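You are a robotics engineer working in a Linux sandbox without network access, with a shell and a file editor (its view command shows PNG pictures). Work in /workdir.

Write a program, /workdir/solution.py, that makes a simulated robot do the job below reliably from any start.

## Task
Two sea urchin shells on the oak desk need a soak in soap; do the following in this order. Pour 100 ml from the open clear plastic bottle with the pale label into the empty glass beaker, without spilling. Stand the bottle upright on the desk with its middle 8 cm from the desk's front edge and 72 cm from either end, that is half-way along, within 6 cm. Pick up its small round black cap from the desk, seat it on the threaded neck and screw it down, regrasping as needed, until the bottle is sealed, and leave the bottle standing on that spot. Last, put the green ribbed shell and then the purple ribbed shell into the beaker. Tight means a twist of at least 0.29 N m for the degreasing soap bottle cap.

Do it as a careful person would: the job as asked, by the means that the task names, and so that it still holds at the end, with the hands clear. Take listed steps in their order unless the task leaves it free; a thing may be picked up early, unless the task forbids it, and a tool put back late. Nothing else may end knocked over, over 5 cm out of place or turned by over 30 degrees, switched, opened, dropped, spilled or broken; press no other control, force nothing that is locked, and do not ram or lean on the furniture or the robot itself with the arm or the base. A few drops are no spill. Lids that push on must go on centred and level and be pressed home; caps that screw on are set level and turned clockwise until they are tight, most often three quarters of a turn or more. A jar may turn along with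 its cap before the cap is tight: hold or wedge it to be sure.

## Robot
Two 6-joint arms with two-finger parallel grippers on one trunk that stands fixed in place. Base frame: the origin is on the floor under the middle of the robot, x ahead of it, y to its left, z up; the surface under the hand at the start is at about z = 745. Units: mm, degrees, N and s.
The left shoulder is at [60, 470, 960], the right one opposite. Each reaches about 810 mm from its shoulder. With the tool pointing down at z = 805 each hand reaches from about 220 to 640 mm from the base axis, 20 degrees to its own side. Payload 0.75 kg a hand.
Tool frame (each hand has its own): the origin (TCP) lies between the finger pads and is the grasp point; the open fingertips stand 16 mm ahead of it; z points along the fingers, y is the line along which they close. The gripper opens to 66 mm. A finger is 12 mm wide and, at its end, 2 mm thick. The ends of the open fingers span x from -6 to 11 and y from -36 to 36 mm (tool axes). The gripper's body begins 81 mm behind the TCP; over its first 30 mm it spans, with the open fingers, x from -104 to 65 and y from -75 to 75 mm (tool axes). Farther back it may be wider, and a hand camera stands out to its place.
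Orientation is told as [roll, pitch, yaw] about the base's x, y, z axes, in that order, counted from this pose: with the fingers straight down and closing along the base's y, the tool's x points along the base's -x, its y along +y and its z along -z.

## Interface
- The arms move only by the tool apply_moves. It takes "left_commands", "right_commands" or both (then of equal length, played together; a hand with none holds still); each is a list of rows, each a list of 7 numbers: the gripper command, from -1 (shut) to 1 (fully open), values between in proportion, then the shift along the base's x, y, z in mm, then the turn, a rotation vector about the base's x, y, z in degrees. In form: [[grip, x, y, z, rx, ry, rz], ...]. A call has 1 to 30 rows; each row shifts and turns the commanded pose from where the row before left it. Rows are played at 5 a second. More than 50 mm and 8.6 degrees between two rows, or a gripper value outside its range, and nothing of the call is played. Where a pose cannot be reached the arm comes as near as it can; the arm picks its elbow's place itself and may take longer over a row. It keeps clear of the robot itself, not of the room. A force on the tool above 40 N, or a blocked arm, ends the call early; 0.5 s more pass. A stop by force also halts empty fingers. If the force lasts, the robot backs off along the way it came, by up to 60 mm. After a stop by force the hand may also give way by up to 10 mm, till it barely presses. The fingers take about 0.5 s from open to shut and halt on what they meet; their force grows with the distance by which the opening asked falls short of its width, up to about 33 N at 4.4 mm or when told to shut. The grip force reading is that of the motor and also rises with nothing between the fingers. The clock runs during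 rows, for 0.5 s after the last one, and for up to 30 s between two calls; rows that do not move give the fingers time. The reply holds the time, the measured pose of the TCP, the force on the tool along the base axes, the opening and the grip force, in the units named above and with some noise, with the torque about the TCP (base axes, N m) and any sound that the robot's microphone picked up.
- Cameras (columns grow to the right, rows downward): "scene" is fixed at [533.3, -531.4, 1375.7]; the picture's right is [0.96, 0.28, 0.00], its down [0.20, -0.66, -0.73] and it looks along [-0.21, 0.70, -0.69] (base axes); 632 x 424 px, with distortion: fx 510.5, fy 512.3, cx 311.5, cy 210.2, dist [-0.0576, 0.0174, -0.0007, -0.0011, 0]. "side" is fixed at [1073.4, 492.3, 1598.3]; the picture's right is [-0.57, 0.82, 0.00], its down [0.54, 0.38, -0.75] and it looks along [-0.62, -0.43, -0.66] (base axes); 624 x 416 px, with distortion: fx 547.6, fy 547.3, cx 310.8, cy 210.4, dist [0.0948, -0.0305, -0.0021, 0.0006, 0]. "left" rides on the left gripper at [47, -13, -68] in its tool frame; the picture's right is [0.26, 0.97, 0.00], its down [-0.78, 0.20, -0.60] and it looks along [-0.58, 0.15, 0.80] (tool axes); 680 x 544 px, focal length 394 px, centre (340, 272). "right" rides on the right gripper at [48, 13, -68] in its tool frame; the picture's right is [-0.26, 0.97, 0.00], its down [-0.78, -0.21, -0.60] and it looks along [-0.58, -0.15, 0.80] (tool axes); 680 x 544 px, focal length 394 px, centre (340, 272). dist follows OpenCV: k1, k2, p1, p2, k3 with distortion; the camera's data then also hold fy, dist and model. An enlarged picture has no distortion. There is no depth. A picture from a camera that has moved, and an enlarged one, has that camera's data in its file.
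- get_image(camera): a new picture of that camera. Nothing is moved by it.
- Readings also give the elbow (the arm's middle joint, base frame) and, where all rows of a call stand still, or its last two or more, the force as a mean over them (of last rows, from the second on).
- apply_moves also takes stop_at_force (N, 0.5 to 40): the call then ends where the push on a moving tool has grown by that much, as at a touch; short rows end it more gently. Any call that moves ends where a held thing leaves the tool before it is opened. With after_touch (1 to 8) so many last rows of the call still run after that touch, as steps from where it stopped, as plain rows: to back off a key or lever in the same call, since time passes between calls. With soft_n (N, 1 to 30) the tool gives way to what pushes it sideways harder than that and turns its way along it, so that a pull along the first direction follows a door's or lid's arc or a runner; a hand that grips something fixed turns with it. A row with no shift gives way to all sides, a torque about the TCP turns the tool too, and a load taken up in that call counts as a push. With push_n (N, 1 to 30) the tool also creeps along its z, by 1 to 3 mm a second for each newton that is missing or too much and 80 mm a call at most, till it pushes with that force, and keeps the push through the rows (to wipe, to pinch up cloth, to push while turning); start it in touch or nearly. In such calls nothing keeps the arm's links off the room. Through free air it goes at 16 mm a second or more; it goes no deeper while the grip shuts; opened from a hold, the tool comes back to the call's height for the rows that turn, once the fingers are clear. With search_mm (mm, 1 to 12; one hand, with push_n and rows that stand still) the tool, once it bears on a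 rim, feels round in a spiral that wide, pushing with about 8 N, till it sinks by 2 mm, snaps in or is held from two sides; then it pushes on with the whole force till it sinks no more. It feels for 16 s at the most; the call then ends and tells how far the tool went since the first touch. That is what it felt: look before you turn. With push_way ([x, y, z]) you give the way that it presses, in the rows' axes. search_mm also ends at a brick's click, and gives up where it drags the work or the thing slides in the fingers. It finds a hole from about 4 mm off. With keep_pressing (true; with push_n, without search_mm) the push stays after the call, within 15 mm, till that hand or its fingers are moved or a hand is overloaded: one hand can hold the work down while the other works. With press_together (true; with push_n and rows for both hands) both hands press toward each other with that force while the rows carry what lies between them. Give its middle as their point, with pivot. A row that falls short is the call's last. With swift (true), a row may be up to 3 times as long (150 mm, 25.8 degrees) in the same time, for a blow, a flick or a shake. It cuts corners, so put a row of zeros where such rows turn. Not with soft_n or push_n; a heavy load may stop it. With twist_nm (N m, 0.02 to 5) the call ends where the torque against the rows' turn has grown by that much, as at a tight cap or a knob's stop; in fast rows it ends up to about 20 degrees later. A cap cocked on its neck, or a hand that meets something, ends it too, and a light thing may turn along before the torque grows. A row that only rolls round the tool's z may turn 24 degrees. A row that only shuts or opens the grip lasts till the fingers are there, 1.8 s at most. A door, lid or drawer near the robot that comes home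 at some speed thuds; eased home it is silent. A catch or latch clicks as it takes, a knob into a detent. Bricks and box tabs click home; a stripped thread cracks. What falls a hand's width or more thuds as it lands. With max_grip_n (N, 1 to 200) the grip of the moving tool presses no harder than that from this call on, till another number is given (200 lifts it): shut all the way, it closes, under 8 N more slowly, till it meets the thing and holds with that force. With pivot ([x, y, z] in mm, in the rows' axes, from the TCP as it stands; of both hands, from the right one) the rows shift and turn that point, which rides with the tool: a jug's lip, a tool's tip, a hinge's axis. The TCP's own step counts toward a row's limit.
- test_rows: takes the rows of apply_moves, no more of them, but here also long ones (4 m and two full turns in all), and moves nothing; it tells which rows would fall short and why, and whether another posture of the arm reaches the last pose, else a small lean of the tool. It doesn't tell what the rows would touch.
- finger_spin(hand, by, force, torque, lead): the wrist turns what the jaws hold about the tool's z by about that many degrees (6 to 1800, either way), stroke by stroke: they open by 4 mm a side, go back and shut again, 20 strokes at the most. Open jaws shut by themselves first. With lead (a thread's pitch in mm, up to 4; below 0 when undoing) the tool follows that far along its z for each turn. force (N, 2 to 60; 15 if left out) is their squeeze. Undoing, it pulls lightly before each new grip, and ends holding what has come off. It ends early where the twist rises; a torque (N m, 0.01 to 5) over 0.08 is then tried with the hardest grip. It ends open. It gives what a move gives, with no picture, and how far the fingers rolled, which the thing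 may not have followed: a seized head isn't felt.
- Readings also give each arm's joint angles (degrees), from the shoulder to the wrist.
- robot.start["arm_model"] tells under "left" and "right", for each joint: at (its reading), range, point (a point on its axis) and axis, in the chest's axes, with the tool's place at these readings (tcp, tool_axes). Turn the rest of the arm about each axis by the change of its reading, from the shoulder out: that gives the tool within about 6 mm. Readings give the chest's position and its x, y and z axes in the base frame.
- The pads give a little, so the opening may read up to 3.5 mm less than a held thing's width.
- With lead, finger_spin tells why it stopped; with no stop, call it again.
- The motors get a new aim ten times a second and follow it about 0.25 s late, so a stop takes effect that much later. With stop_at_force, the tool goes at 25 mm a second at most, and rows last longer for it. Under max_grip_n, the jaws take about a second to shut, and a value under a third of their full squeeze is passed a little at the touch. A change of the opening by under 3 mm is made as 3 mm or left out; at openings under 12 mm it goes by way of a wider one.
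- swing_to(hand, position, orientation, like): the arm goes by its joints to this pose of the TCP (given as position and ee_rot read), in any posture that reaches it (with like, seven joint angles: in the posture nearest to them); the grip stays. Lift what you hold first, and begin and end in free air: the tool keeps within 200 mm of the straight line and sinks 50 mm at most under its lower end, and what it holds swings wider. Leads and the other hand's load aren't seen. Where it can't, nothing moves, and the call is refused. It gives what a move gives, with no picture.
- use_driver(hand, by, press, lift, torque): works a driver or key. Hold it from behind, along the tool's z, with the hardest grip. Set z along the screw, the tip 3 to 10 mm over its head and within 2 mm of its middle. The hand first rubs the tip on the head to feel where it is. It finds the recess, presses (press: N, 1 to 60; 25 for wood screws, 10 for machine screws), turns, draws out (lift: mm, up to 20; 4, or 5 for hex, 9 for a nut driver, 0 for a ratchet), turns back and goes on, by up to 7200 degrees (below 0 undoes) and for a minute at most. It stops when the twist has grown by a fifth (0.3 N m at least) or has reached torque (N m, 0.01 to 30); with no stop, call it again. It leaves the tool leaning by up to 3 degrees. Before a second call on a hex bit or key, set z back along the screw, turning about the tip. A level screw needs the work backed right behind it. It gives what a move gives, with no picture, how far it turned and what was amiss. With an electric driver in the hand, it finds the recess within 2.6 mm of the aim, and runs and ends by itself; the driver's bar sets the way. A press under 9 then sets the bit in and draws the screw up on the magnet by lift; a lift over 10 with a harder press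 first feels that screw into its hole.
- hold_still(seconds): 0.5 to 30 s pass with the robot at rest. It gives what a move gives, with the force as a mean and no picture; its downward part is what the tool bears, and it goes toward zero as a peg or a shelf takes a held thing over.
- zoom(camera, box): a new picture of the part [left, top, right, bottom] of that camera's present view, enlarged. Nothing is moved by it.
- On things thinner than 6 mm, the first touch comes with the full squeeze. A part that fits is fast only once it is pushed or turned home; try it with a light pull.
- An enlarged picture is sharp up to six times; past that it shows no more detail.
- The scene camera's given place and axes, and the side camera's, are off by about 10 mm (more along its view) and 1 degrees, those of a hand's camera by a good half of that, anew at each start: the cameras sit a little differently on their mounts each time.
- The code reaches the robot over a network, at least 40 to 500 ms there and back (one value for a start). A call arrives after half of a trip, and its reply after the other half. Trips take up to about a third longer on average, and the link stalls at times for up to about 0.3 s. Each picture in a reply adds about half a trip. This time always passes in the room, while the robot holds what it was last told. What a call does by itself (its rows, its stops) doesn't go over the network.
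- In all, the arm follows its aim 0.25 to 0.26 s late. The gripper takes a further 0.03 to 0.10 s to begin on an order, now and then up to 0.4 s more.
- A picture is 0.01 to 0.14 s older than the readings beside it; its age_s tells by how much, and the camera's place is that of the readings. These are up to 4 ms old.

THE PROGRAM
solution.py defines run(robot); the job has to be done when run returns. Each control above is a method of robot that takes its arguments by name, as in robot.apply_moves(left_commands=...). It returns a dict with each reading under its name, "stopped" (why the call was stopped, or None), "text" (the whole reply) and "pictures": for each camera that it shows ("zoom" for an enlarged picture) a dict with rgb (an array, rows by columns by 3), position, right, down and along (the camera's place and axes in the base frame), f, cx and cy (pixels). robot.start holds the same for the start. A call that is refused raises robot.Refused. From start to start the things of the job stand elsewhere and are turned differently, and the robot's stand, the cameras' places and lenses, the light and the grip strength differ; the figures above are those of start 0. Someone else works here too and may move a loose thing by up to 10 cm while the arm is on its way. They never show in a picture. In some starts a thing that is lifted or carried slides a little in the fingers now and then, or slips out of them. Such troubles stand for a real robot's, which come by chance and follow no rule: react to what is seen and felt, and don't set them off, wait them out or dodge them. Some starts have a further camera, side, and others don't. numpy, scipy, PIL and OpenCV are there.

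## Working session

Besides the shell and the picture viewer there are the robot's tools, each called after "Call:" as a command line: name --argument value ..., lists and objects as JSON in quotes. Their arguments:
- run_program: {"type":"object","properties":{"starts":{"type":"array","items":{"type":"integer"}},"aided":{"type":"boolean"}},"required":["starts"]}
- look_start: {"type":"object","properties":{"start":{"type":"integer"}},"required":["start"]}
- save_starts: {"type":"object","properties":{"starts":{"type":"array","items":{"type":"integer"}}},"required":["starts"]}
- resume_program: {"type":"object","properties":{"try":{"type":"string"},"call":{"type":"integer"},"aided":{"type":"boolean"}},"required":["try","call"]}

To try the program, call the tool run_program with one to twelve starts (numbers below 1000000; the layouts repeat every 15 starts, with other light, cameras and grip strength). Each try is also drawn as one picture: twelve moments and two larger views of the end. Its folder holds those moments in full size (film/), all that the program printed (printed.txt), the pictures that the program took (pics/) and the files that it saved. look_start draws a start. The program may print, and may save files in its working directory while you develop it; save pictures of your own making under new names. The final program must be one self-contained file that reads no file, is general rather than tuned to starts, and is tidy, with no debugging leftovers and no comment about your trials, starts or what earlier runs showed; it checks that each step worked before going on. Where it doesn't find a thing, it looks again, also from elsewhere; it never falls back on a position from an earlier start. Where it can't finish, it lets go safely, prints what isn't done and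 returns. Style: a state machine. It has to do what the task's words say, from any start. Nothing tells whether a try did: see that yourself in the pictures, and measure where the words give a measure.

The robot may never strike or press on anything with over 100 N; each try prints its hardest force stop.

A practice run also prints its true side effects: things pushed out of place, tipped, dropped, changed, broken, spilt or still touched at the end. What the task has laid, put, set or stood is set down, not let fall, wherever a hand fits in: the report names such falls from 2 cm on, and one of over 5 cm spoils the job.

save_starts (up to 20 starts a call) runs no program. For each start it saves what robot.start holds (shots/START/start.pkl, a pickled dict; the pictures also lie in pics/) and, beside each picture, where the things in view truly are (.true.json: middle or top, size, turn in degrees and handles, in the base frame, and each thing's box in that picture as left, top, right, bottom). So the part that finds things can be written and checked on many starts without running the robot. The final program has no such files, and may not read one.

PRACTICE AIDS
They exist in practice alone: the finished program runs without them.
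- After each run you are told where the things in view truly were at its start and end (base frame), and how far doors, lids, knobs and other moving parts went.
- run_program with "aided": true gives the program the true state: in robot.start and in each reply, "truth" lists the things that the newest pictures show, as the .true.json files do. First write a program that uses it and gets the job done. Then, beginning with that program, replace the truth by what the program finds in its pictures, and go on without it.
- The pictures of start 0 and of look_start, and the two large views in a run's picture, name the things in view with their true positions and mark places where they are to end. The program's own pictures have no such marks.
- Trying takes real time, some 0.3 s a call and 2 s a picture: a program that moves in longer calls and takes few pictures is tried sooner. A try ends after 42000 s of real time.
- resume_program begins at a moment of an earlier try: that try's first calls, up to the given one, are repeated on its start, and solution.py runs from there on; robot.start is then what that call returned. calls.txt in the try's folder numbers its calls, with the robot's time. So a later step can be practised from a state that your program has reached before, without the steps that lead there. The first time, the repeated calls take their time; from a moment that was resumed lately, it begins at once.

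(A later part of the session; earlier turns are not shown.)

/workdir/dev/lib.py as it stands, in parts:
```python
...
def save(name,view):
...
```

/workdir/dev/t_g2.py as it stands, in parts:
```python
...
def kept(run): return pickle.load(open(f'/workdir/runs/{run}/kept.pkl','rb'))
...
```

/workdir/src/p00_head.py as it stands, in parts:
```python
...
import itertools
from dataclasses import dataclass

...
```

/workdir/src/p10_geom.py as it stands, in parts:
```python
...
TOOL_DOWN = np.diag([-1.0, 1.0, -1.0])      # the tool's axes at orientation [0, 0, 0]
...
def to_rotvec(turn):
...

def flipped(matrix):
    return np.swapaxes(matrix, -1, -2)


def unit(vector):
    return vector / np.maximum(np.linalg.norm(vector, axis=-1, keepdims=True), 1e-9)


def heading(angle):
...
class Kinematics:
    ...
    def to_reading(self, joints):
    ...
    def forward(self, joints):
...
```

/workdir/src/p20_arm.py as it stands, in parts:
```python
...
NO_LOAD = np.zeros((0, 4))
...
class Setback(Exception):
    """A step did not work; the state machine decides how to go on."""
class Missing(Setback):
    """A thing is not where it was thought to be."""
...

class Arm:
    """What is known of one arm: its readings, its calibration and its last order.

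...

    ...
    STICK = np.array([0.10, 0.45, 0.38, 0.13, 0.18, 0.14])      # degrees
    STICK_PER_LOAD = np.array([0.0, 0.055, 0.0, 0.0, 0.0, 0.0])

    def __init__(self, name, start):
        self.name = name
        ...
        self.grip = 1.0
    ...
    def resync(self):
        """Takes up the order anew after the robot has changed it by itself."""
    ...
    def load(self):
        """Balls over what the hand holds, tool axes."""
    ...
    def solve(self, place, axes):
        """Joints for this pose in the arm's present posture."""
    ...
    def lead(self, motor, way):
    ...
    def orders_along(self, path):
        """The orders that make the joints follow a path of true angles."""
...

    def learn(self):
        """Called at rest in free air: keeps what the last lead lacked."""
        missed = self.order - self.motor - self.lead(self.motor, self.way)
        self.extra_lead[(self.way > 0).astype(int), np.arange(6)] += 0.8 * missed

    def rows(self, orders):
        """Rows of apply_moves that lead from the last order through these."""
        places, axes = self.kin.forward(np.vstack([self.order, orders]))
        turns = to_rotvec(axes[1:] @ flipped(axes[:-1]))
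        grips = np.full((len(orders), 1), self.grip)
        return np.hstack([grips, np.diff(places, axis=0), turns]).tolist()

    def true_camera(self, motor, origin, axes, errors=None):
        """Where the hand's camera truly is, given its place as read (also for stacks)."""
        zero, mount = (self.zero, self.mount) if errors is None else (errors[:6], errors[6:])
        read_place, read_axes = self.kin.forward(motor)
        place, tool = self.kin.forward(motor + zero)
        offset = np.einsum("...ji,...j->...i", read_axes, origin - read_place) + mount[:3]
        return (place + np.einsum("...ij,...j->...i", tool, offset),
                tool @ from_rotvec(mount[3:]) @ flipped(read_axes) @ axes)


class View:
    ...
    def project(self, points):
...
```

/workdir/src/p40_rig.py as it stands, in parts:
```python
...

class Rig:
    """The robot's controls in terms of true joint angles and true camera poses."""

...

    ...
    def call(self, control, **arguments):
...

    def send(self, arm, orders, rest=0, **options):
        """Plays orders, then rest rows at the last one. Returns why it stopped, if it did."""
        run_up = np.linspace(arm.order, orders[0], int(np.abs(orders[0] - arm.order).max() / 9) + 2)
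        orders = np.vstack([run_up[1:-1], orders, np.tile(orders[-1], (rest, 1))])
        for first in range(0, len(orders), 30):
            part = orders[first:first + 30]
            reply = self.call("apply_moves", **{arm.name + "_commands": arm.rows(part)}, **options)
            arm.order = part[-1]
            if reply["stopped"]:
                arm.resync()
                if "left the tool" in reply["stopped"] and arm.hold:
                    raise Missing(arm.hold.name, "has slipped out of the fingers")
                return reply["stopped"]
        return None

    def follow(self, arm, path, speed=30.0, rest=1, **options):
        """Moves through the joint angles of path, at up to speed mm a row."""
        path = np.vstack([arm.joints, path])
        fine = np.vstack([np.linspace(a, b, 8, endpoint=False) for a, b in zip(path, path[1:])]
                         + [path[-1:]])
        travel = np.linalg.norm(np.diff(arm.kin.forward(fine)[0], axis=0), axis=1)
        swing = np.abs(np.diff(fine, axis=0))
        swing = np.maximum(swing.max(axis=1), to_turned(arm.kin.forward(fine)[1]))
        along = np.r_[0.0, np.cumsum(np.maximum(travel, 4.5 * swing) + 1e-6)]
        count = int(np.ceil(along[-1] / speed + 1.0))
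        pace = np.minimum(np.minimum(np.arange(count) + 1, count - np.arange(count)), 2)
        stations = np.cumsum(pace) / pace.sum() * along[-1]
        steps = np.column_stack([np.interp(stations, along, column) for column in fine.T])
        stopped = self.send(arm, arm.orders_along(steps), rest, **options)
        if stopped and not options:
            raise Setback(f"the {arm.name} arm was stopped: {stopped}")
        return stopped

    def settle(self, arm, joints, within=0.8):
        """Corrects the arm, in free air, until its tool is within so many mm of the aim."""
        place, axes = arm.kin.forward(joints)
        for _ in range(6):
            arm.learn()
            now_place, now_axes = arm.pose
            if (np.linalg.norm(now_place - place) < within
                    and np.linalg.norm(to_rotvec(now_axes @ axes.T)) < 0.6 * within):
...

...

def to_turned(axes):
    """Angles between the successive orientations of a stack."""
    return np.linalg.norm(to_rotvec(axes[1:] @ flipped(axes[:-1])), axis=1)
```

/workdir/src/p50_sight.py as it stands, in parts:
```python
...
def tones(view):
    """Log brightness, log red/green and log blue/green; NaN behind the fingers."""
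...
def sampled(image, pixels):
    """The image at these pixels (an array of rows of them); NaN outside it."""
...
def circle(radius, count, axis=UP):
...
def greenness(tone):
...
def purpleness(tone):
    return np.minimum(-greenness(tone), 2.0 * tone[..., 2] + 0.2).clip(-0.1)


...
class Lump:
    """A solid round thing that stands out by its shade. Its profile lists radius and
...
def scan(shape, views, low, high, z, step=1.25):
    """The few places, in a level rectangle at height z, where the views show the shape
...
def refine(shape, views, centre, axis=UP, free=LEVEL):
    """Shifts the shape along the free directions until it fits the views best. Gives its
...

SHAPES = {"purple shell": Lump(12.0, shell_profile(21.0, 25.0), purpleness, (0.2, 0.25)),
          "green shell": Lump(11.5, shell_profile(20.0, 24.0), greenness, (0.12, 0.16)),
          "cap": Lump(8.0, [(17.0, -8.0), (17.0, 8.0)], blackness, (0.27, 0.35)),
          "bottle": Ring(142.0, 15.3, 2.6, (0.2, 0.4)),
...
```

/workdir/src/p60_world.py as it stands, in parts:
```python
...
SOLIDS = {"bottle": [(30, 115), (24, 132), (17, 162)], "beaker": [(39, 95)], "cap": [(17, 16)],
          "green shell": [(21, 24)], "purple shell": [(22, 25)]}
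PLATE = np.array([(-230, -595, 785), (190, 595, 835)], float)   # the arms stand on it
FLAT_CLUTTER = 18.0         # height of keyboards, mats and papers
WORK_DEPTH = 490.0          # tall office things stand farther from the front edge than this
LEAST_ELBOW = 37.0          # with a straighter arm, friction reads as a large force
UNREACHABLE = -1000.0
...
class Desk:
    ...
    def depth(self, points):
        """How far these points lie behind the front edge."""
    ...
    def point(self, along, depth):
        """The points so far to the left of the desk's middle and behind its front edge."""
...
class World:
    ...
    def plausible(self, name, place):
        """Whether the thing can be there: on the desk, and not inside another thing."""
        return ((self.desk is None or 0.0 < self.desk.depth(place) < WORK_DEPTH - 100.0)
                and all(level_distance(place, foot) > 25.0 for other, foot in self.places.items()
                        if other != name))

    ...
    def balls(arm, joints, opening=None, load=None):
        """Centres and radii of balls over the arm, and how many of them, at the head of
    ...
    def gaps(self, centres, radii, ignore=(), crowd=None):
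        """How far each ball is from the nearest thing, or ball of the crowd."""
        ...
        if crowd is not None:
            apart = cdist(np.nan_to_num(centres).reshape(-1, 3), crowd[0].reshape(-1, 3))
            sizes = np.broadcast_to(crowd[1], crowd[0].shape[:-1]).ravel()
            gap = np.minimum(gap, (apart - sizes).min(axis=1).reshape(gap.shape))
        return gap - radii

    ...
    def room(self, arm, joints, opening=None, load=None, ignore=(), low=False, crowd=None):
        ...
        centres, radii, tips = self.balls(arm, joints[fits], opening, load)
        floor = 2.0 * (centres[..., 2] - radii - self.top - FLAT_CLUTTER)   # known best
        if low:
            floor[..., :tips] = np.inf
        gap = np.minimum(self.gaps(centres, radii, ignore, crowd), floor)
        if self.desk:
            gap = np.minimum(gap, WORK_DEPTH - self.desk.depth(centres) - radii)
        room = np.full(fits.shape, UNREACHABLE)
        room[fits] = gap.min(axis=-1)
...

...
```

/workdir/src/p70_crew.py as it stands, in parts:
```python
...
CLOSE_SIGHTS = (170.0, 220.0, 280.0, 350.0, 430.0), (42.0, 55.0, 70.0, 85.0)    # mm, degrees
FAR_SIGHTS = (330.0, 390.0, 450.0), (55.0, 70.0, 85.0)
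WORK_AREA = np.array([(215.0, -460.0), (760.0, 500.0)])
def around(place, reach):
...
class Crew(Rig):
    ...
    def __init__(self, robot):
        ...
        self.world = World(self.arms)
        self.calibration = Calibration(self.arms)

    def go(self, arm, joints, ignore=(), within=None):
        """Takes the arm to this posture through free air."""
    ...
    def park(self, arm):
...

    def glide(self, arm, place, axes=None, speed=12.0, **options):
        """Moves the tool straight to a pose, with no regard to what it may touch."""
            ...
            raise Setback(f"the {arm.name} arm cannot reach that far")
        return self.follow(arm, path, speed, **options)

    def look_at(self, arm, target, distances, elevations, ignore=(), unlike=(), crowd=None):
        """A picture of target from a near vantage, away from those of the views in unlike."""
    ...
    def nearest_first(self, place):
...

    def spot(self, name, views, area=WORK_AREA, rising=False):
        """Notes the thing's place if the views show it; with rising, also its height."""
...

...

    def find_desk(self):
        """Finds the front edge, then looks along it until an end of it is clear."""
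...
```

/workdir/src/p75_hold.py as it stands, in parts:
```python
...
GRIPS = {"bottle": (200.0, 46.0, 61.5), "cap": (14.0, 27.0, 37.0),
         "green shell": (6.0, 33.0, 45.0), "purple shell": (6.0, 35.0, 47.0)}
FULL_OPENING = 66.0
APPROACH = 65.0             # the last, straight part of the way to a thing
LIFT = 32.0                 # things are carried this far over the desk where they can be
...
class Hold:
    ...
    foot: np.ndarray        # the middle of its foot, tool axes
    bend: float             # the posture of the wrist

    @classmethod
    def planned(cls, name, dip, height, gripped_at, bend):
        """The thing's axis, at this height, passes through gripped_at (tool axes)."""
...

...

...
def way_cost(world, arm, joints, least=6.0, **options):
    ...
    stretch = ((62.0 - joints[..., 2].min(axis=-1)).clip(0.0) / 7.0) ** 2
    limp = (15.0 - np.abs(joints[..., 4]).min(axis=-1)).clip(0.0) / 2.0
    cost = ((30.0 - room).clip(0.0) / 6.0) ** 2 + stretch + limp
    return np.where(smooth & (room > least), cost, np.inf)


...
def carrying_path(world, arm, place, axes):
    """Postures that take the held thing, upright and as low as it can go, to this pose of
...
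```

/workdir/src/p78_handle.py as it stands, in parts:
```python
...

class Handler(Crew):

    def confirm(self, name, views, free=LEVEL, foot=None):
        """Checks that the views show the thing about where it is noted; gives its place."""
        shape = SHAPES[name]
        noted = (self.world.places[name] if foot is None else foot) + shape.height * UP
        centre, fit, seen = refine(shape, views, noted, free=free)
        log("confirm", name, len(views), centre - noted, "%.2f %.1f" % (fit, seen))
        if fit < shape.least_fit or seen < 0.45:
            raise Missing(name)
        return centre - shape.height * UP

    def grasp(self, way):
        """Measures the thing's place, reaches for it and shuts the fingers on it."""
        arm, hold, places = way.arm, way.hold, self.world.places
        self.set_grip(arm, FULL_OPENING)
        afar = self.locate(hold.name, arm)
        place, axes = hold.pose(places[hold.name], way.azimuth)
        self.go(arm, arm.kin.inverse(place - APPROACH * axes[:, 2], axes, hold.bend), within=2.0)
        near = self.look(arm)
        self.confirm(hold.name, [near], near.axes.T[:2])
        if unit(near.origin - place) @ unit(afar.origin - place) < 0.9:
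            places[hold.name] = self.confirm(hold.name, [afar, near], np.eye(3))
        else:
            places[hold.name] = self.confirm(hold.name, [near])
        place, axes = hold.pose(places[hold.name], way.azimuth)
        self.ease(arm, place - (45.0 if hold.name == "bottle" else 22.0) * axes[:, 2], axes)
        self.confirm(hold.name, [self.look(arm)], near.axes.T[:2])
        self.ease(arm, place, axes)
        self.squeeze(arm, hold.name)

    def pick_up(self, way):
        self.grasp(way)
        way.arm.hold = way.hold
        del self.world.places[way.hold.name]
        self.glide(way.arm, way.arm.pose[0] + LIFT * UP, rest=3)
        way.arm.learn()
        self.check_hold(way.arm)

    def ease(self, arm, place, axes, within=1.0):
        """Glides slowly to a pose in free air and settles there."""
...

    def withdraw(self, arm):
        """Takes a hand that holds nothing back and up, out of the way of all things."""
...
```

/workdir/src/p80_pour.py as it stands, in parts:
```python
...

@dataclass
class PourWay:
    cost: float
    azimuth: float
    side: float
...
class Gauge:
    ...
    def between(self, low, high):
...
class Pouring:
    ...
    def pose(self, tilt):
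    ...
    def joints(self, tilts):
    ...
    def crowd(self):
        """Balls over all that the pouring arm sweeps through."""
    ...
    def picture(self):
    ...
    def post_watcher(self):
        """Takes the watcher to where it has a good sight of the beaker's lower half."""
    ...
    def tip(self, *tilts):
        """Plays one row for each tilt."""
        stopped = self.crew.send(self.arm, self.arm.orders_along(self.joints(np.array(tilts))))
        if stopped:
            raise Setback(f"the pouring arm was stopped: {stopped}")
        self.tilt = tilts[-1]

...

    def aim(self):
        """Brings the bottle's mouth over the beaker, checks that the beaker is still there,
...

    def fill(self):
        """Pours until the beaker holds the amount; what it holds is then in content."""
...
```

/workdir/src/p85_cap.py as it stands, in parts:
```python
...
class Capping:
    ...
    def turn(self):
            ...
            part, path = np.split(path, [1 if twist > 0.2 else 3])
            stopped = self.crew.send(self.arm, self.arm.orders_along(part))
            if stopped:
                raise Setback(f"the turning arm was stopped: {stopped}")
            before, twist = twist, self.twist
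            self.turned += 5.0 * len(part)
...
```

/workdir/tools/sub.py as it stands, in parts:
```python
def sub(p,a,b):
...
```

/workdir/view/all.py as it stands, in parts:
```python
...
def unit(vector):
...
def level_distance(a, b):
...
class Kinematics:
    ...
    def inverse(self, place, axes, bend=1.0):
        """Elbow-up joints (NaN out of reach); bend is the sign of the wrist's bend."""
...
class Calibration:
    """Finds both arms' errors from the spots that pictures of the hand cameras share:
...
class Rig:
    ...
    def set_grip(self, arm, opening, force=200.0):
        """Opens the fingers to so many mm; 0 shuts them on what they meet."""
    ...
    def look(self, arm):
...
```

View /workdir/view/m.png

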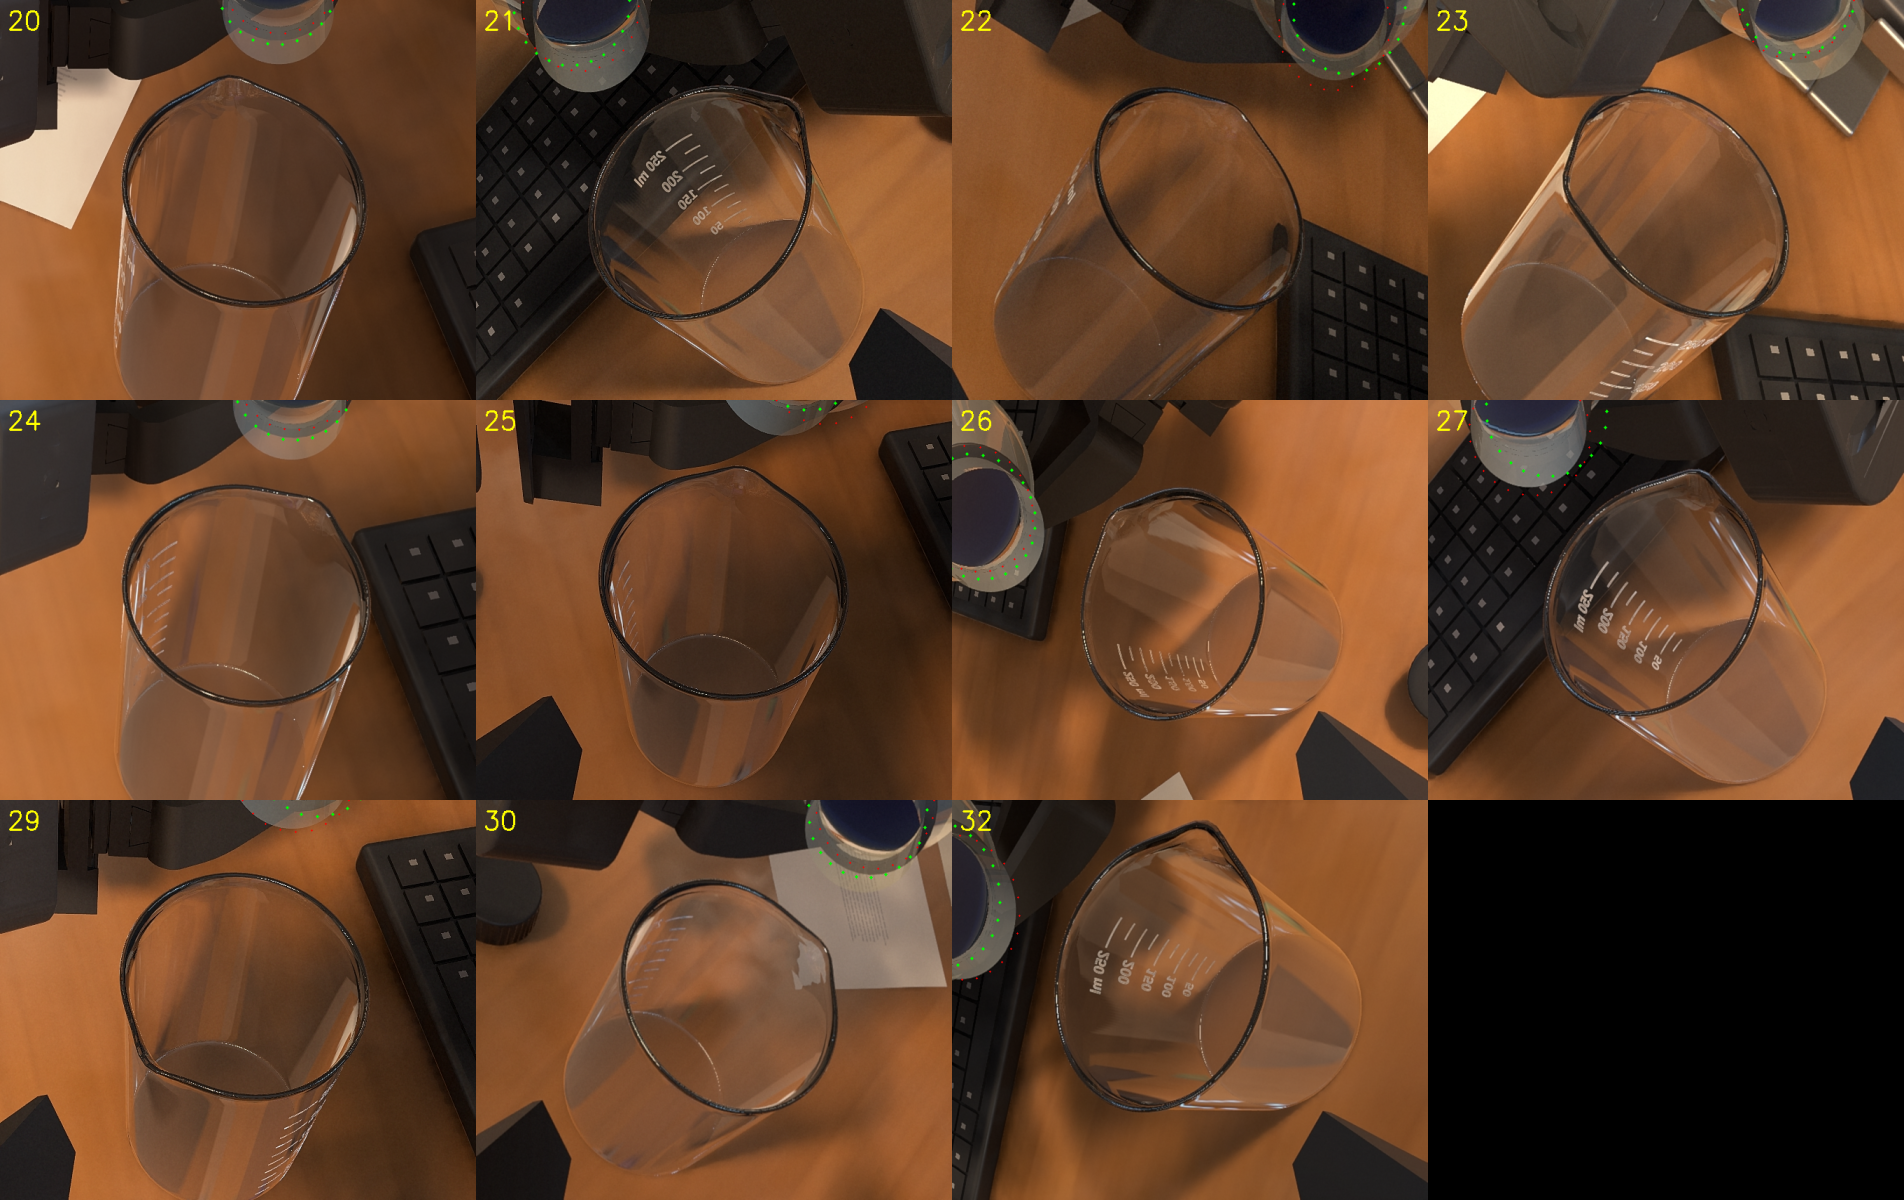

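```bash
cd /workdir/tools; cat sub.py; cat > /tmp/e1.py <<'E'
from sub import *
sub('src/p20_arm.py','''    def learn(self):
        """Called at rest in free air: keeps what the last lead lacked."""
        missed = self.order - self.motor - self.lead(self.motor, self.way)
        self.extra_lead[(self.way > 0).astype(int), np.arange(6)] += 0.8 * missed
''','''    def learn(self):
        """Called at rest in free air: keeps what the last lead lacked."""
        missed = self.order - self.motor - self.lead(self.motor, self.way)
        self.extra_lead[(self.way > 0).astype(int), np.arange(6)] += 0.8 * missed
        self.extra_lead = self.extra_lead.clip(-self.MOST_EXTRA_LEAD, self.MOST_EXTRA_LEAD)

    @property
    def astray(self):
        """Whether the tool is far from where it was ordered to be."""
        places, axes = self.kin.forward(np.array([self.order, self.motor]))
        return np.linalg.norm(places[1] - places[0]) > 40.0 or to_turned(axes)[0] > 10.0

    def playable(self, orders):
        """These orders, with more put between them where a step is too long for a row."""
        chain = np.vstack([self.order, orders])
        places, axes = self.kin.forward(chain)
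        sizes = np.maximum(np.linalg.norm(np.diff(places, axis=0), axis=1) / 46.0,
                           to_turned(axes) / 8.2)
        return np.vstack([np.linspace(a, b, int(size) + 2)[1:]
                          for a, b, size in zip(chain, chain[1:], sizes)])
''')
sub('src/p20_arm.py','''    STICK_PER_LOAD = np.array([0.0, 0.055, 0.0, 0.0, 0.0, 0.0])
''','''    STICK_PER_LOAD = np.array([0.0, 0.055, 0.0, 0.0, 0.0, 0.0])
    MOST_EXTRA_LEAD = 1.5
''')
sub('src/p10_geom.py','''def flipped(matrix):
    return np.swapaxes(matrix, -1, -2)
''','''def flipped(matrix):
    return np.swapaxes(matrix, -1, -2)


def to_turned(axes):
    """Angles between the successive orientations of a stack."""
    return np.linalg.norm(to_rotvec(axes[1:] @ flipped(axes[:-1])), axis=1)
''')
between('src/p40_rig.py','''

def to_turned(axes):''',None,'\n')
between('src/p40_rig.py','    def send(self','    def settle(self','''    def send(self, arm, orders, rest=0, **options):
        """Plays orders, then rest rows at the last one. Only options may stop them."""
        orders = np.vstack([arm.playable(orders), np.tile(orders[-1], (rest, 1))])
        for first in range(0, len(orders), 30):
            part = orders[first:first + 30]
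            self.call("apply_moves", **{arm.name + "_commands": arm.rows(part)}, **options)
            arm.order = part[-1]
            stopped = self.reply["stopped"]
            if stopped:
                arm.resync()
                if "left the tool" in stopped and arm.hold:
                    raise Missing(arm.hold.name, "has slipped out of the fingers")
                if "search_mm" not in options:
                    raise Setback(f"the {arm.name} arm was stopped: {stopped}")
                return
            if arm.astray:
                log("ASTRAY", arm.order, arm.motor, self.reply["text"][-300:])
                self.swing(arm, arm.orders_along([arm.joints])[0])
                raise Setback(f"the {arm.name} arm did not follow its orders")

    def swing(self, arm, order):
        """Takes the arm by its joints to this order, which must be near."""
        place, axes = arm.kin.forward(order)
        orientation = Rotation.from_matrix(axes @ TOOL_DOWN.T).as_euler("xyz", degrees=True)
        self.call("swing_to", hand=arm.name, position=place.tolist(),
                  orientation=orientation.tolist(), like=arm.kin.to_reading(order))
        arm.order = order
        if self.reply["stopped"]:
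            arm.resync()
            raise Setback(f"the {arm.name} arm was stopped: {self.reply['stopped']}")

    def follow(self, arm, path, speed=30.0, rest=1):
        """Moves through the joint angles of path, at up to speed mm a row. Rows cannot
        steer a wrist that is nearly straight, so there the arm goes by short swings."""
        path = np.vstack([arm.joints, path])
        fine = np.vstack([np.linspace(a, b, 8, endpoint=False) for a, b in zip(path, path[1:])]
                         + [path[-1:]])
        places, axes = arm.kin.forward(fine)
        travel = np.linalg.norm(np.diff(places, axis=0), axis=1)
        turn = np.maximum(np.abs(np.diff(fine, axis=0)).max(axis=1), to_turned(axes))
        along = np.r_[0.0, np.cumsum(np.maximum(travel, 4.5 * turn) + 1e-6)]
        count = int(np.ceil(along[-1] / speed + 1.0))
        pace = np.minimum(np.minimum(np.arange(count) + 1, count - np.arange(count)), 2)
        stations = np.cumsum(pace) / pace.sum() * along[-1]
        orders = arm.orders_along(np.column_stack([np.interp(stations, along, column)
                                                   for column in fine.T]))
        straight = np.abs(np.r_[arm.order[4], orders[:, 4]]) < LEAST_BEND - 2.0
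        straight = straight[:-1] | straight[1:]
        for part in np.split(np.arange(count), np.flatnonzero(np.diff(straight)) + 1):
            if straight[part[0]]:
                for piece in np.array_split(part, len(part) // 4 + 1):
                    self.swing(arm, orders[piece[-1]])
            else:
                self.send(arm, orders[part], rest if part[-1] == count - 1 else 0)

''')
sub('src/p40_rig.py','''class Rig:
''','''LEAST_BEND = 9.0            # of the wrist, for rows to steer it


class Rig:
''')
sub('src/p70_crew.py','''axes=None, speed=12.0, **options):''','''axes=None, speed=12.0, rest=2):''')
sub('src/p70_crew.py','''        return self.follow(arm, path, speed, **options)''','''        self.follow(arm, path, speed, rest)''')
sub('src/p80_pour.py','''        stopped = self.crew.send(self.arm, self.arm.orders_along(self.joints(np.array(tilts))))
        if stopped:
            raise Setback(f"the pouring arm was stopped: {stopped}")
''','''        self.crew.send(self.arm, self.arm.orders_along(self.joints(np.array(tilts))))
''')
sub('src/p85_cap.py','''            stopped = self.crew.send(self.arm, self.arm.orders_along(part))
            if stopped:
                raise Setback(f"the turning arm was stopped: {stopped}")
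''','''            self.crew.send(self.arm, self.arm.orders_along(part))
''')
sub('src/p60_world.py','''            apart = cdist(np.nan_to_num(centres).reshape(-1, 3), crowd[0].reshape(-1, 3))
            sizes = np.broadcast_to(crowd[1], crowd[0].shape[:-1]).ravel()
            gap = np.minimum(gap, (apart - sizes).min(axis=1).reshape(gap.shape))
''','''            points = np.nan_to_num(centres).reshape(-1, 3)
            sizes = np.broadcast_to(crowd[1], crowd[0].shape[:-1]).ravel()
            apart = [(cdist(batch, crowd[0].reshape(-1, 3)) - sizes).min(axis=1)
                     for batch in np.array_split(points, len(points) // 2000 + 1)]
            gap = np.minimum(gap, np.concatenate(apart).reshape(gap.shape))
''')
sub('src/p60_world.py','''FLAT_CLUTTER = 18.0         # height of keyboards, mats and papers
WORK_DEPTH = 490.0          # tall office things stand farther from the front edge than this
''','''# How high office things are, by depth behind the front edge: papers, then keyboards.
CLUTTER = (250.0, 290.0), (4.0, 18.0)
WORK_DEPTH = 490.0          # tall ones stand farther back than this
''')
sub('src/p60_world.py','''        floor = 2.0 * (centres[..., 2] - radii - self.top - FLAT_CLUTTER)   # known best
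        if low:
            floor[..., :tips] = np.inf
        gap = np.minimum(self.gaps(centres, radii, ignore, crowd), floor)
        if self.desk:
            gap = np.minimum(gap, WORK_DEPTH - self.desk.depth(centres) - radii)
''','''        depth = self.desk.depth(centres) + radii if self.desk else CLUTTER[0][1]
        floor = centres[..., 2] - radii - self.top - np.interp(depth, *CLUTTER)
        if low:
            floor[..., :tips] = np.inf
        gap = np.minimum(self.gaps(centres, radii, ignore, crowd),
                         np.minimum(2.0 * floor, WORK_DEPTH - depth))   # heights are known best
''')
sub('src/p75_hold.py','''    limp = (15.0 - np.abs(joints[..., 4]).min(axis=-1)).clip(0.0) / 2.0
    cost = ((30.0 - room).clip(0.0) / 6.0) ** 2 + stretch + limp
    return np.where(smooth & (room > least), cost, np.inf)
''','''    bend = np.abs(joints[..., 4] - arm.zero[4]).min(axis=-1)
    cost = ((30.0 - room).clip(0.0) / 6.0) ** 2 + stretch + (17.0 - bend).clip(0.0) / 2.0
    return np.where(smooth & (room > least) & (bend > LEAST_BEND), cost, np.inf)
''')
E
python /tmp/e1.py 2>&1 || (cp /tmp/e1.py . && echo retry)
```

```text
def sub(p,a,b):
    p='/workdir/'+p
    s=open(p).read(); assert s.count(a)>=1,(p,a); open(p,'w').write(s.replace(a,b,1))
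def between(p,a,b,new):
    p='/workdir/'+p
    s=open(p).read(); i=s.index(a); j=s.index(b,i) if b else len(s); open(p,'w').write(s[:i]+new+s[j:])
Traceback (most recent call last):
  File "/tmp/e1.py", line 1, in <module>
    from sub import *
ModuleNotFoundError: No module named 'sub'
retry
```

```bash
cd /workdir/tools; rm -f e1.py; PYTHONPATH=/workdir/tools python /tmp/e1.py; tail -5 ../src/p40_rig.py; cd ../dev; python - <<'E'
from t_g2 import *
ims=[]
for s in (20,21,22):
    k=kept(f'019_start{s}'); print(s,[n for n in k if not n[1:].isdigit()])
    ims.append(np.hstack([cv2.resize(k[n].rgb,(476,381),interpolation=cv2.INTER_AREA) for n in ('caphand','neck','tight','afterp')]))
save('/workdir/view/m.png',np.vstack(ims))
E
```

```text
        if np.any(box[1] - box[0] < 30.0):
            return view
        reply = self.robot.zoom(camera=view.arm.name, box=box.astype(int).ravel().tolist())
        return View(reply["pictures"]["zoom"], view.arm)

20 ['ownlifted', 'holdlifted', 'owncarried', 'holdcarried', 'owntilted', 'holdtilted', 'mouth', 'gref', 'gend', 'bk', 'ownpoured', 'holdpoured', 'caphand', 'neck', 'tight', 'afterg', 'afterp']
21 ['ownlifted', 'holdlifted', 'owncarried', 'holdcarried', 'owntilted', 'holdtilted', 'mouth', 'gref', 'gend', 'bk', 'ownpoured', 'holdpoured', 'caphand', 'neck', 'tight', 'afterg', 'afterp']
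22 ['ownlifted', 'holdlifted', 'owncarried', 'holdcarried', 'owntilted', 'holdtilted', 'mouth', 'gref', 'gend', 'bk', 'ownpoured', 'holdpoured', 'caphand', 'neck', 'tight', 'afterg', 'afterp']
```

View /workdir/view/m.png

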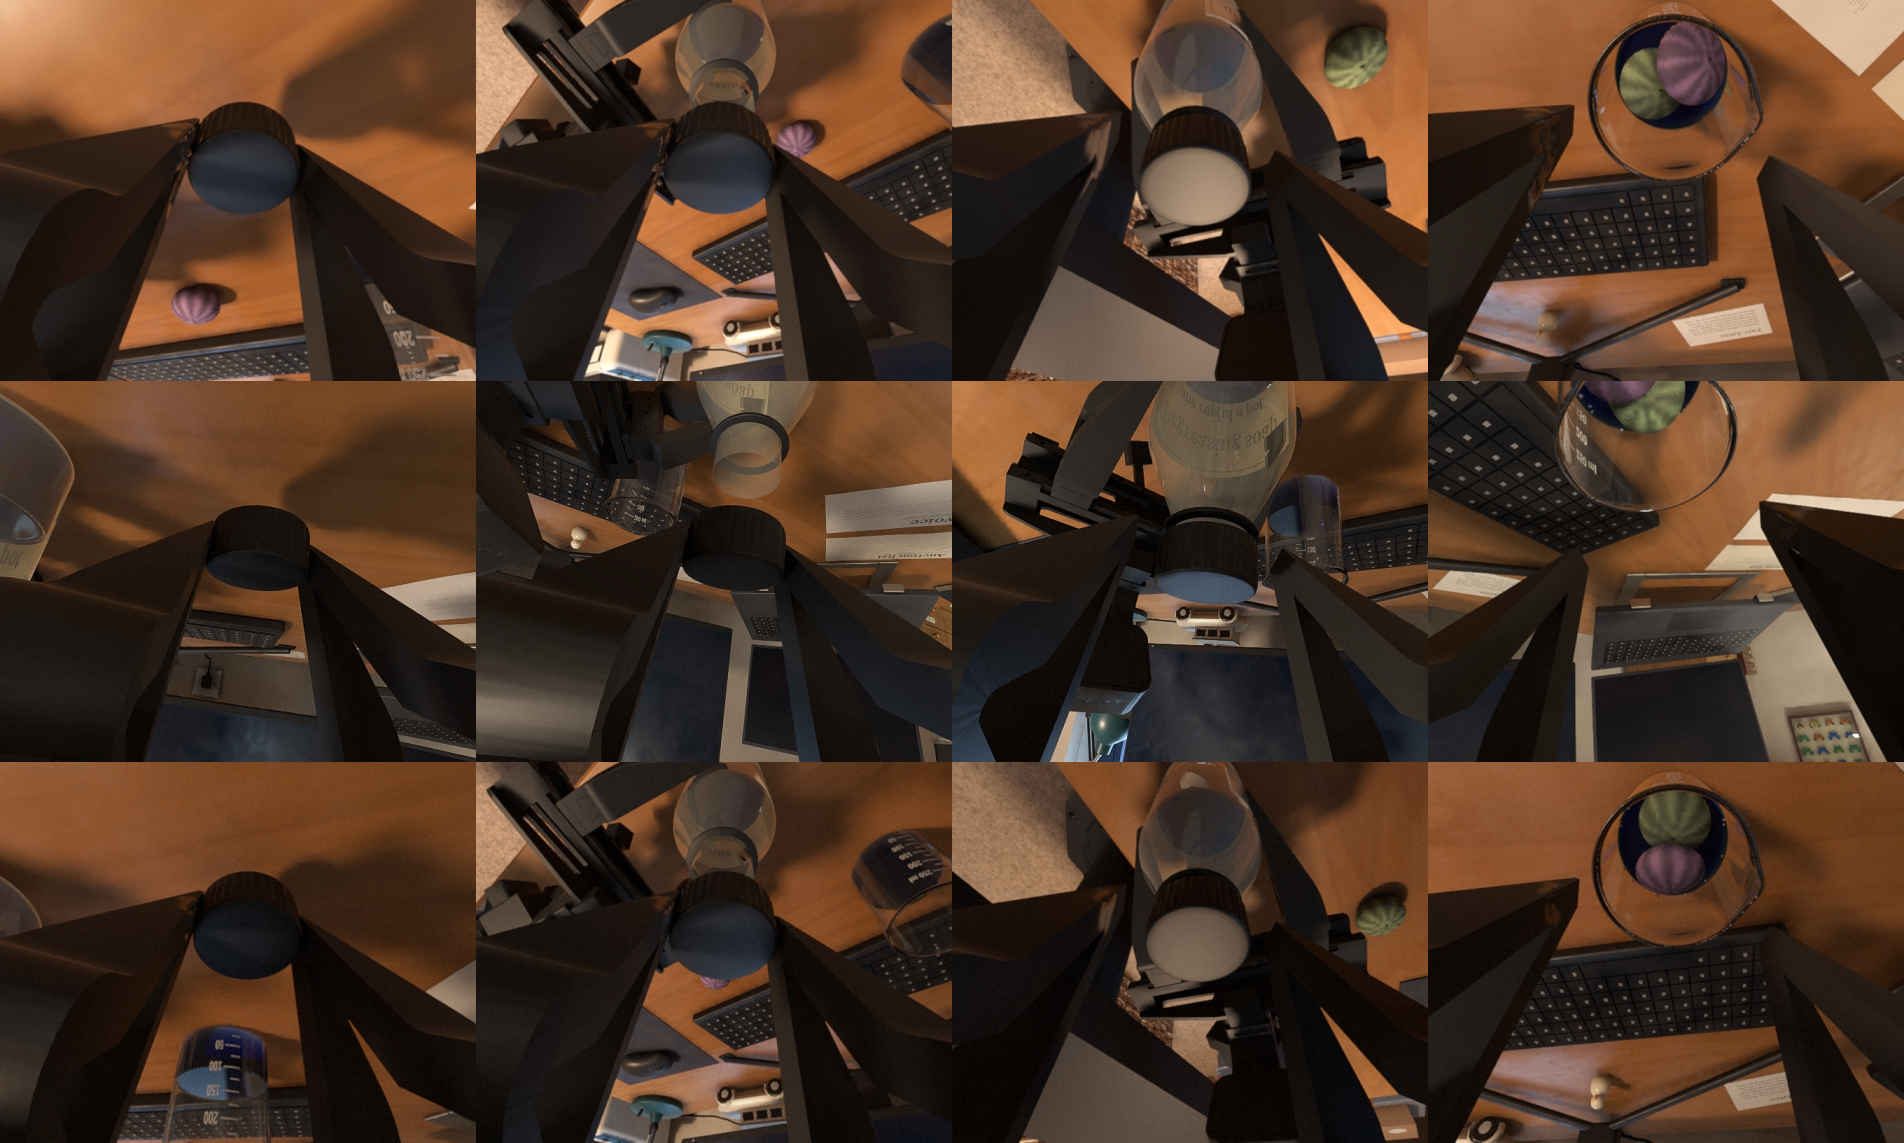

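```bash
cd /workdir/tools; cat > /tmp/e2.py <<'E'
from sub import *
sub('src/p20_arm.py','''class Arm:
''','''class Slid(Setback):
    """A held thing does not sit in the fingers as it should; it has to be gripped anew."""


class Arm:
''')
sub('src/p50_sight.py','''    return np.minimum(-greenness(tone), 2.0 * tone[..., 2] + 0.2).clip(-0.1)
''','''    return np.minimum(-greenness(tone), 2.0 * tone[..., 1:].min(axis=-1) + 0.2).clip(-0.1)
''')
sub('src/p50_sight.py','''SHAPES = {"purple''','''CAP_PROFILE = [(17.0, -8.0), (17.0, 8.0)]
CAPPED_BOTTLE = Lump(153.0, CAP_PROFILE, blackness, (0.2, 0.3))
SHAPES = {"purple''')
sub('src/p50_sight.py','Lump(8.0, [(17.0, -8.0), (17.0, 8.0)], blackness','Lump(8.0, CAP_PROFILE, blackness')
sub('src/p60_world.py','''                and all(level_distance(place, foot) > 25.0 for other, foot in self.places.items()
                        if other != name))''','''                and all(level_distance(place, foot) > 0.7 * (SOLIDS[name][0][0] + SOLIDS[other][0][0])
                        for other, foot in self.places.items() if other != name))''')
sub('src/p70_crew.py','''        self.calibration = Calibration(self.arms)
''','''        self.calibration = Calibration(self.arms)
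        self.shapes = dict(SHAPES)
''')
between('src/p70_crew.py','    def spot(self','    def find_desk','''    def spot(self, name, views, foot_z, area=WORK_AREA, free=LEVEL):
        """Where the views show the thing standing at this height, or None."""
        shape, best, found = self.shapes[name], 0.0, None
        for rough, score in scan(shape, views, *area, foot_z + shape.height):
            centre, fit, seen = refine(shape, views, rough, free=free)
            log("spot", name, len(views), centre, "%.2f %.2f %.1f" % (score, fit, seen))
            if (fit > (shape.least_fit if seen > 1.5 else shape.sure_fit) and seen > 0.7
                    and score * fit > best and self.world.plausible(name, centre)):
                best, found = score * fit, centre - shape.height * UP
        return found

    def find_things(self):
        """Looks for all things in the survey's pictures, and notes the desk's height."""
        world = self.world
        for name in SHAPES:
            foot = self.spot(name, self.calibration.views, world.top, free=np.eye(3))
            if foot is not None:
                world.places[name] = foot
                world.top = np.median([foot[2] for foot in world.places.values()])
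        if not world.places:
            raise Setback("none of the things was found")

    def search(self, name, busy=()):
        """Looks for the thing from higher up: round its last place, then all over the desk."""
        world, views = self.world, []
        last = world.places.get(name)
        tour = [] if last is None else [(last, around(last, 160.0))] * 3
        tour += [(world.desk.point(along, depth), WORK_AREA) for depth in (200.0, 110.0, 280.0)
                 for along in (40.0, -120.0, 200.0, -280.0)]
        for target, area in tour:
            for arm in self.nearest_first(target):
                view = None if arm in busy else self.look_at(arm, target, *FAR_SIGHTS, (name,),
                                                             views[-2:])
                if view:
                    views.append(view)
                    self.park(arm)
                    for some in (views[-1:], views[-3:]):
                        foot = self.spot(name, some, world.top, area)
                        if foot is not None:
                            world.places[name] = foot
                            return True
                    break
        return False

    def measure(self, name, foot, arm, sights=CLOSE_SIGHTS, crowd=None):
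        """Where this arm's camera sees the thing that should be at foot (None if it does
        not), and the last picture that it took."""
        shape, views, found = self.shapes[name], [], None
        centre = foot + shape.height * UP
        while found is None and len(views) < 3:
            view = self.look_at(arm, centre, *sights, (name,), views, crowd)
            if view is None:
                raise Setback(f"the {arm.name} hand gets no sight of the {name}")
            if np.linalg.norm(view.origin - centre) > 250.0:
                close = self.zoom(view, centre + circle(shape.radius + 30.0, 8))
                found = self.spot(name, [close], foot[2], around(foot, 15.0))
                if found is not None:
                    return found, close
            views.append(view)
            found = self.spot(name, [view], foot[2], around(foot, 130.0))
            if found is None and len(views) > 1:
                found = self.spot(name, views, foot[2], around(foot, 130.0))
        return found, views[-1]

    def locate(self, name, arm):
        """Notes the thing's place as this arm's camera sees it, and gives the picture."""
        noted = self.world.places[name]
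        foot, view = self.measure(name, noted, arm)
        if foot is None:
            raise Missing(name)
        self.world.places[name] = foot
        if level_distance(foot, noted) > 20.0:
            raise Setback(f"the {name} has been moved")
        return view

''')
between('src/p78_handle.py','class Handler(Crew):','    def withdraw','''class Handler(Crew):
    """A crew that also picks things up and sets them down."""

    def confirm(self, name, views, free=LEVEL, foot=None):
        """Checks that the views show the thing about where it is noted; gives its place."""
        shape = self.shapes[name]
        noted = (self.world.places[name] if foot is None else foot) + shape.height * UP
        centre, fit, seen = refine(shape, views, noted, free=free)
        log("confirm", name, len(views), centre - noted, "%.2f %.1f" % (fit, seen))
        if fit < shape.least_fit or seen < 0.45:
            raise Missing(name)
        return centre - shape.height * UP

    def grasp(self, way):
        """Measures the thing's place, reaches for it and shuts the fingers on it."""
        arm, hold, places = way.arm, way.hold, self.world.places
        self.set_grip(arm, FULL_OPENING)
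        afar = self.locate(hold.name, arm)
        place, axes = hold.pose(places[hold.name], way.azimuth)
        self.go(arm, arm.kin.inverse(place - APPROACH * axes[:, 2], axes, hold.bend), within=2.0)
        near = self.look(arm)
        self.confirm(hold.name, [near], near.axes.T[:2])
        if unit(near.origin - place) @ unit(afar.origin - place) < 0.9:
            places[hold.name] = self.confirm(hold.name, [afar, near], np.eye(3))
        else:
            places[hold.name] = self.confirm(hold.name, [near])
        place, axes = hold.pose(places[hold.name], way.azimuth)
        self.ease(arm, place - (45.0 if hold.name == "bottle" else 22.0) * axes[:, 2], axes)
        self.confirm(hold.name, [self.look(arm)], near.axes.T[:2])
        # Settling so near the desk could press the fingertips on it.
        self.ease(arm, place - 6.0 * UP * (place[2] < self.world.top + 40.0) * -1.0, axes)
        self.glide(arm, place, axes, speed=3.0)
        self.squeeze(arm, hold.name)

    def pick_up(self, way):
        self.grasp(way)
        arm, foot = way.arm, self.world.places.pop(way.hold.name)
        place, axes = arm.pose
        centred = (foot - place) @ axes * [1.0, 0.0, 1.0]
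        log("in hand less planned", centred - way.hold.foot)
        arm.hold = replace(way.hold, foot=centred, taken_from=(foot, way.azimuth))
        self.glide(arm, place + LIFT * UP, rest=3)
        arm.learn()
        self.check_hold(arm)

    def ease(self, arm, place, axes, within=1.0):
        """Glides slowly to a pose in free air and settles there."""
        self.glide(arm, place, axes, speed=8.0)
        self.settle(arm, arm.solve(place, axes), within)

    def squeeze(self, arm, name, force=None):
        usual, least, most = GRIPS[name]
        self.set_grip(arm, 0.0, force or usual)
        log("squeeze", name, arm.width, self.reply[arm.name + "_gripper_force"])
        if not least < arm.width < most:
            raise Missing(name, "is not between the fingers")

    def check_hold(self, arm):
        if arm.width < GRIPS[arm.hold.name][1]:
            raise Missing(arm.hold.name, "has slipped out of the fingers")

    def shift_in_hand(self, arm, view):
        """How far the hand's own camera shows a small thing to be from its place in the
        fingers, tool axes. It is 0 if the picture does not tell."""
        hold, shape, (_, axes) = arm.hold, SHAPES[arm.hold.name], arm.pose
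        expected = hold.point(arm.pose, shape.height)
        centre, fit, seen = refine(shape, [view], expected, axes @ hold.axis, axes.T[:2])
        log("in hand", hold.name, (centre - expected) @ axes, "%.2f %.1f" % (fit, seen))
        return (centre - expected) @ axes * (fit > shape.sure_fit and seen > 0.3)

    def carry(self, arm, place, axes):
        path = carrying_path(self.world, arm, place, axes)
        self.follow(arm, path, speed=20.0, rest=3)
        self.settle(arm, path[-1], 1.5)
        self.check_hold(arm)

    def set_down(self, arm, foot, azimuth):
        """Lowers the held thing until the desk bears it, and lets go of it."""
        place, axes = arm.hold.pose(foot, azimuth)
        self.carry(arm, place + 26.0 * UP, axes)
        for height in np.arange(18.0, -30.0, -4.0):
            self.glide(arm, place + height * UP, axes, speed=4.0, rest=1)
            if (arm.pose[0] - place)[2] > height + 4.0:
                break
        log("touched at", height, arm.pose[0] - place, arm.force)
        self.let_go(arm)

    def put_back(self, arm):
        """Sets a thing that may hang lower than it did down where it was taken from."""
        arm.hold.foot = arm.hold.foot - SLIDE * arm.hold.axis
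        self.set_down(arm, *arm.hold.taken_from)

    def let_go(self, arm):
        """Opens the fingers and draws the hand back, noting the place of what it held."""
        if arm.hold:
            self.world.places[arm.hold.name] = np.r_[arm.hold.point(arm.pose)[:2], self.world.top]
            arm.hold = None
        self.set_grip(arm, FULL_OPENING)
        place, axes = arm.pose
        self.glide(arm, place - APPROACH * axes[:, 2])

''')
sub('src/p78_handle.py','''        # Settling so near the desk could press the fingertips on it.
        self.ease(arm, place - 6.0 * UP * (place[2] < self.world.top + 40.0) * -1.0, axes)
''','''        self.ease(arm, place - 6.0 * axes[:, 2], axes)      # settling must not meet the desk
''')
sub('src/p00_head.py','import dataclass','import dataclass, replace')
sub('src/p75_hold.py','''    bend: float             # the posture of the wrist

    @classmethod''','''    bend: float             # the posture of the wrist
    taken_from: tuple = ()  # the foot's place and the hand's azimuth

    @classmethod''')
sub('src/p75_hold.py','''

@dataclass
class Hold:''','''SLIDE = 15.0                # about how far a thing slides in the fingers, if it does


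@dataclass
class Hold:''')
# pouring
between('src/p80_pour.py','    def aim(self):','    def fill(self):','''    def check_bottle(self):
        """Has the watcher check that the bottle still sits in the fingers as it was gripped."""
        arm = self.arm
        foot = arm.hold.point(arm.pose)
        seen, view = self.crew.measure("bottle", foot, self.watcher, SLANT_SIGHTS,
                                    self.crew.world.balls(arm, arm.joints, load=NO_LOAD))
        log("watcher sees bottle", None if seen is None else seen - foot); self.crew.keep("collar", view)
        if seen is None or level_distance(seen, foot) > 10.0:
            raise Slid("the bottle has slid in the fingers")

    def aim(self):
        """Brings the bottle's mouth over the beaker, checks that the beaker is still there,
        and posts the watcher."""
        crew = self.crew
        crew.carry(self.arm, *self.pose(0.0))
        crew.ring("carried", self.arm)
        self.check_bottle()
        self.width = self.arm.width
        seen, _ = crew.measure("beaker", self.beaker, self.watcher, crowd=self.crowd())
        log("watcher sees", None if seen is None else seen - self.beaker)
        if seen is None or level_distance(seen, self.beaker) > 10.0:
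            raise Missing("beaker")
        self.swing(self.FIRST_TILT)
        crew.settle(self.arm, self.joints(self.tilt), 1.0)
        crew.ring("tilted", self.arm)
        rim = circle(60.0, 8) + seen + SHAPES["beaker"].height * UP
        crew.confirm("beaker", [crew.zoom(crew.look(self.watcher), rim)], foot=seen)
        self.post_watcher()

''')
sub('src/p70_crew.py','FAR_SIGHTS =','SLANT_SIGHTS = (220.0, 280.0, 350.0, 430.0), (35.0, 45.0, 52.0)\nFAR_SIGHTS =')
E
PYTHONPATH=/workdir/tools python /tmp/e2.py; cd ../dev; python - <<'E'
from t_g2 import *
for s in (20,21,22):
    k=kept(f'019_start{s}'); c=load(f'019_start{s}',state='clear_hands'); bk=c.world.places['beaker']
    for tag in ('afterg','afterp'):
        v=k[tag]
        for n in SHELLS:
            sh=SHAPES[n]
            pts=np.stack([bk+circle(r,24)+38*UP for r in (8,16,22,27)])
            val=sh.shade(sampled(tones(v),v.project(pts)))
            print(s,tag,n,'seen %.2f'%np.mean(~np.isnan(val)),np.nanpercentile(val,[10,50,70,85,95]))
E
```

```text
20 afterg green shell seen 1.00 [-0.81 -0.05  0.29  0.31  0.32]
20 afterg purple shell seen 1.00 [-0.1  -0.07  0.36  0.55  0.63]
20 afterp green shell seen 1.00 [-0.62 -0.46  0.2   0.28  0.3 ]
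20 afterp purple shell seen 1.00 [-0.1   0.38  0.43  0.48  0.53]
21 afterg green shell seen 0.54 [-0.3   0.31  0.34  0.35  0.36]
21 afterg purple shell seen 0.54 [-0.1  -0.1  -0.1  -0.09  0.21]
21 afterp green shell seen 0.40 [-0.47  0.23  0.33  0.34  0.36]
21 afterp purple shell seen 0.40 [-0.1  -0.1   0.4   0.44  0.47]
22 afterg green shell seen 1.00 [-0.62  0.25  0.3   0.32  0.34]
22 afterg purple shell seen 1.00 [-0.1  -0.1   0.04  0.29  0.4 ]
22 afterp green shell seen 1.00 [-0.58 -0.45  0.23  0.28  0.31]
22 afterp purple shell seen 1.00 [-0.1   0.33  0.43  0.47  0.5 ]
```

```bash
cd /workdir/dev; python - <<'E'
from t_g2 import *
for s in (20,21,22):
    k=kept(f'019_start{s}'); c=load(f'019_start{s}',state='clear_hands'); bk=c.world.places['beaker']
    for tag in ('afterg','afterp'):
        v=k[tag]
        for n in SHELLS:
            sh=SHAPES[n]
            pts=np.stack([bk+circle(r,24)+38*UP for r in (8,16,22,27)])
            t=sampled(tones(v),v.project(pts)); val=sh.shade(t)
            m=val>0.15
            print(s,tag,n,'share %.2f'%m.mean(),np.percentile(t[m][:,0],[5,50,95]) if m.any() else '', 'bright share %.2f'%np.mean(m&(t[...,0]>3.7)))
E
```

```text
20 afterg green shell share 0.50 [4.29 4.73 4.98] bright share 0.50
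20 afterg purple shell share 0.42 [2.86 3.08 3.25] bright share 0.00
20 afterp green shell share 0.32 [3.98 4.46 4.89] bright share 0.31
20 afterp purple shell share 0.68 [2.93 4.39 4.78] bright share 0.52
21 afterg green shell share 0.32 [4.18 4.55 4.84] bright share 0.32
21 afterg purple shell share 0.04 [2.88 3.19 3.59] bright share 0.00
21 afterp green shell share 0.21 [4.02 4.64 4.85] bright share 0.21
21 afterp purple shell share 0.15 [2.96 4.4  4.74] bright share 0.12
22 afterg green shell share 0.55 [3.7  4.25 4.44] bright share 0.52
22 afterg purple shell share 0.27 [2.44 2.59 2.78] bright share 0.00
22 afterp green shell share 0.34 [3.79 4.28 4.57] bright share 0.33
22 afterp purple shell share 0.60 [2.58 4.11 4.56] bright share 0.40
```

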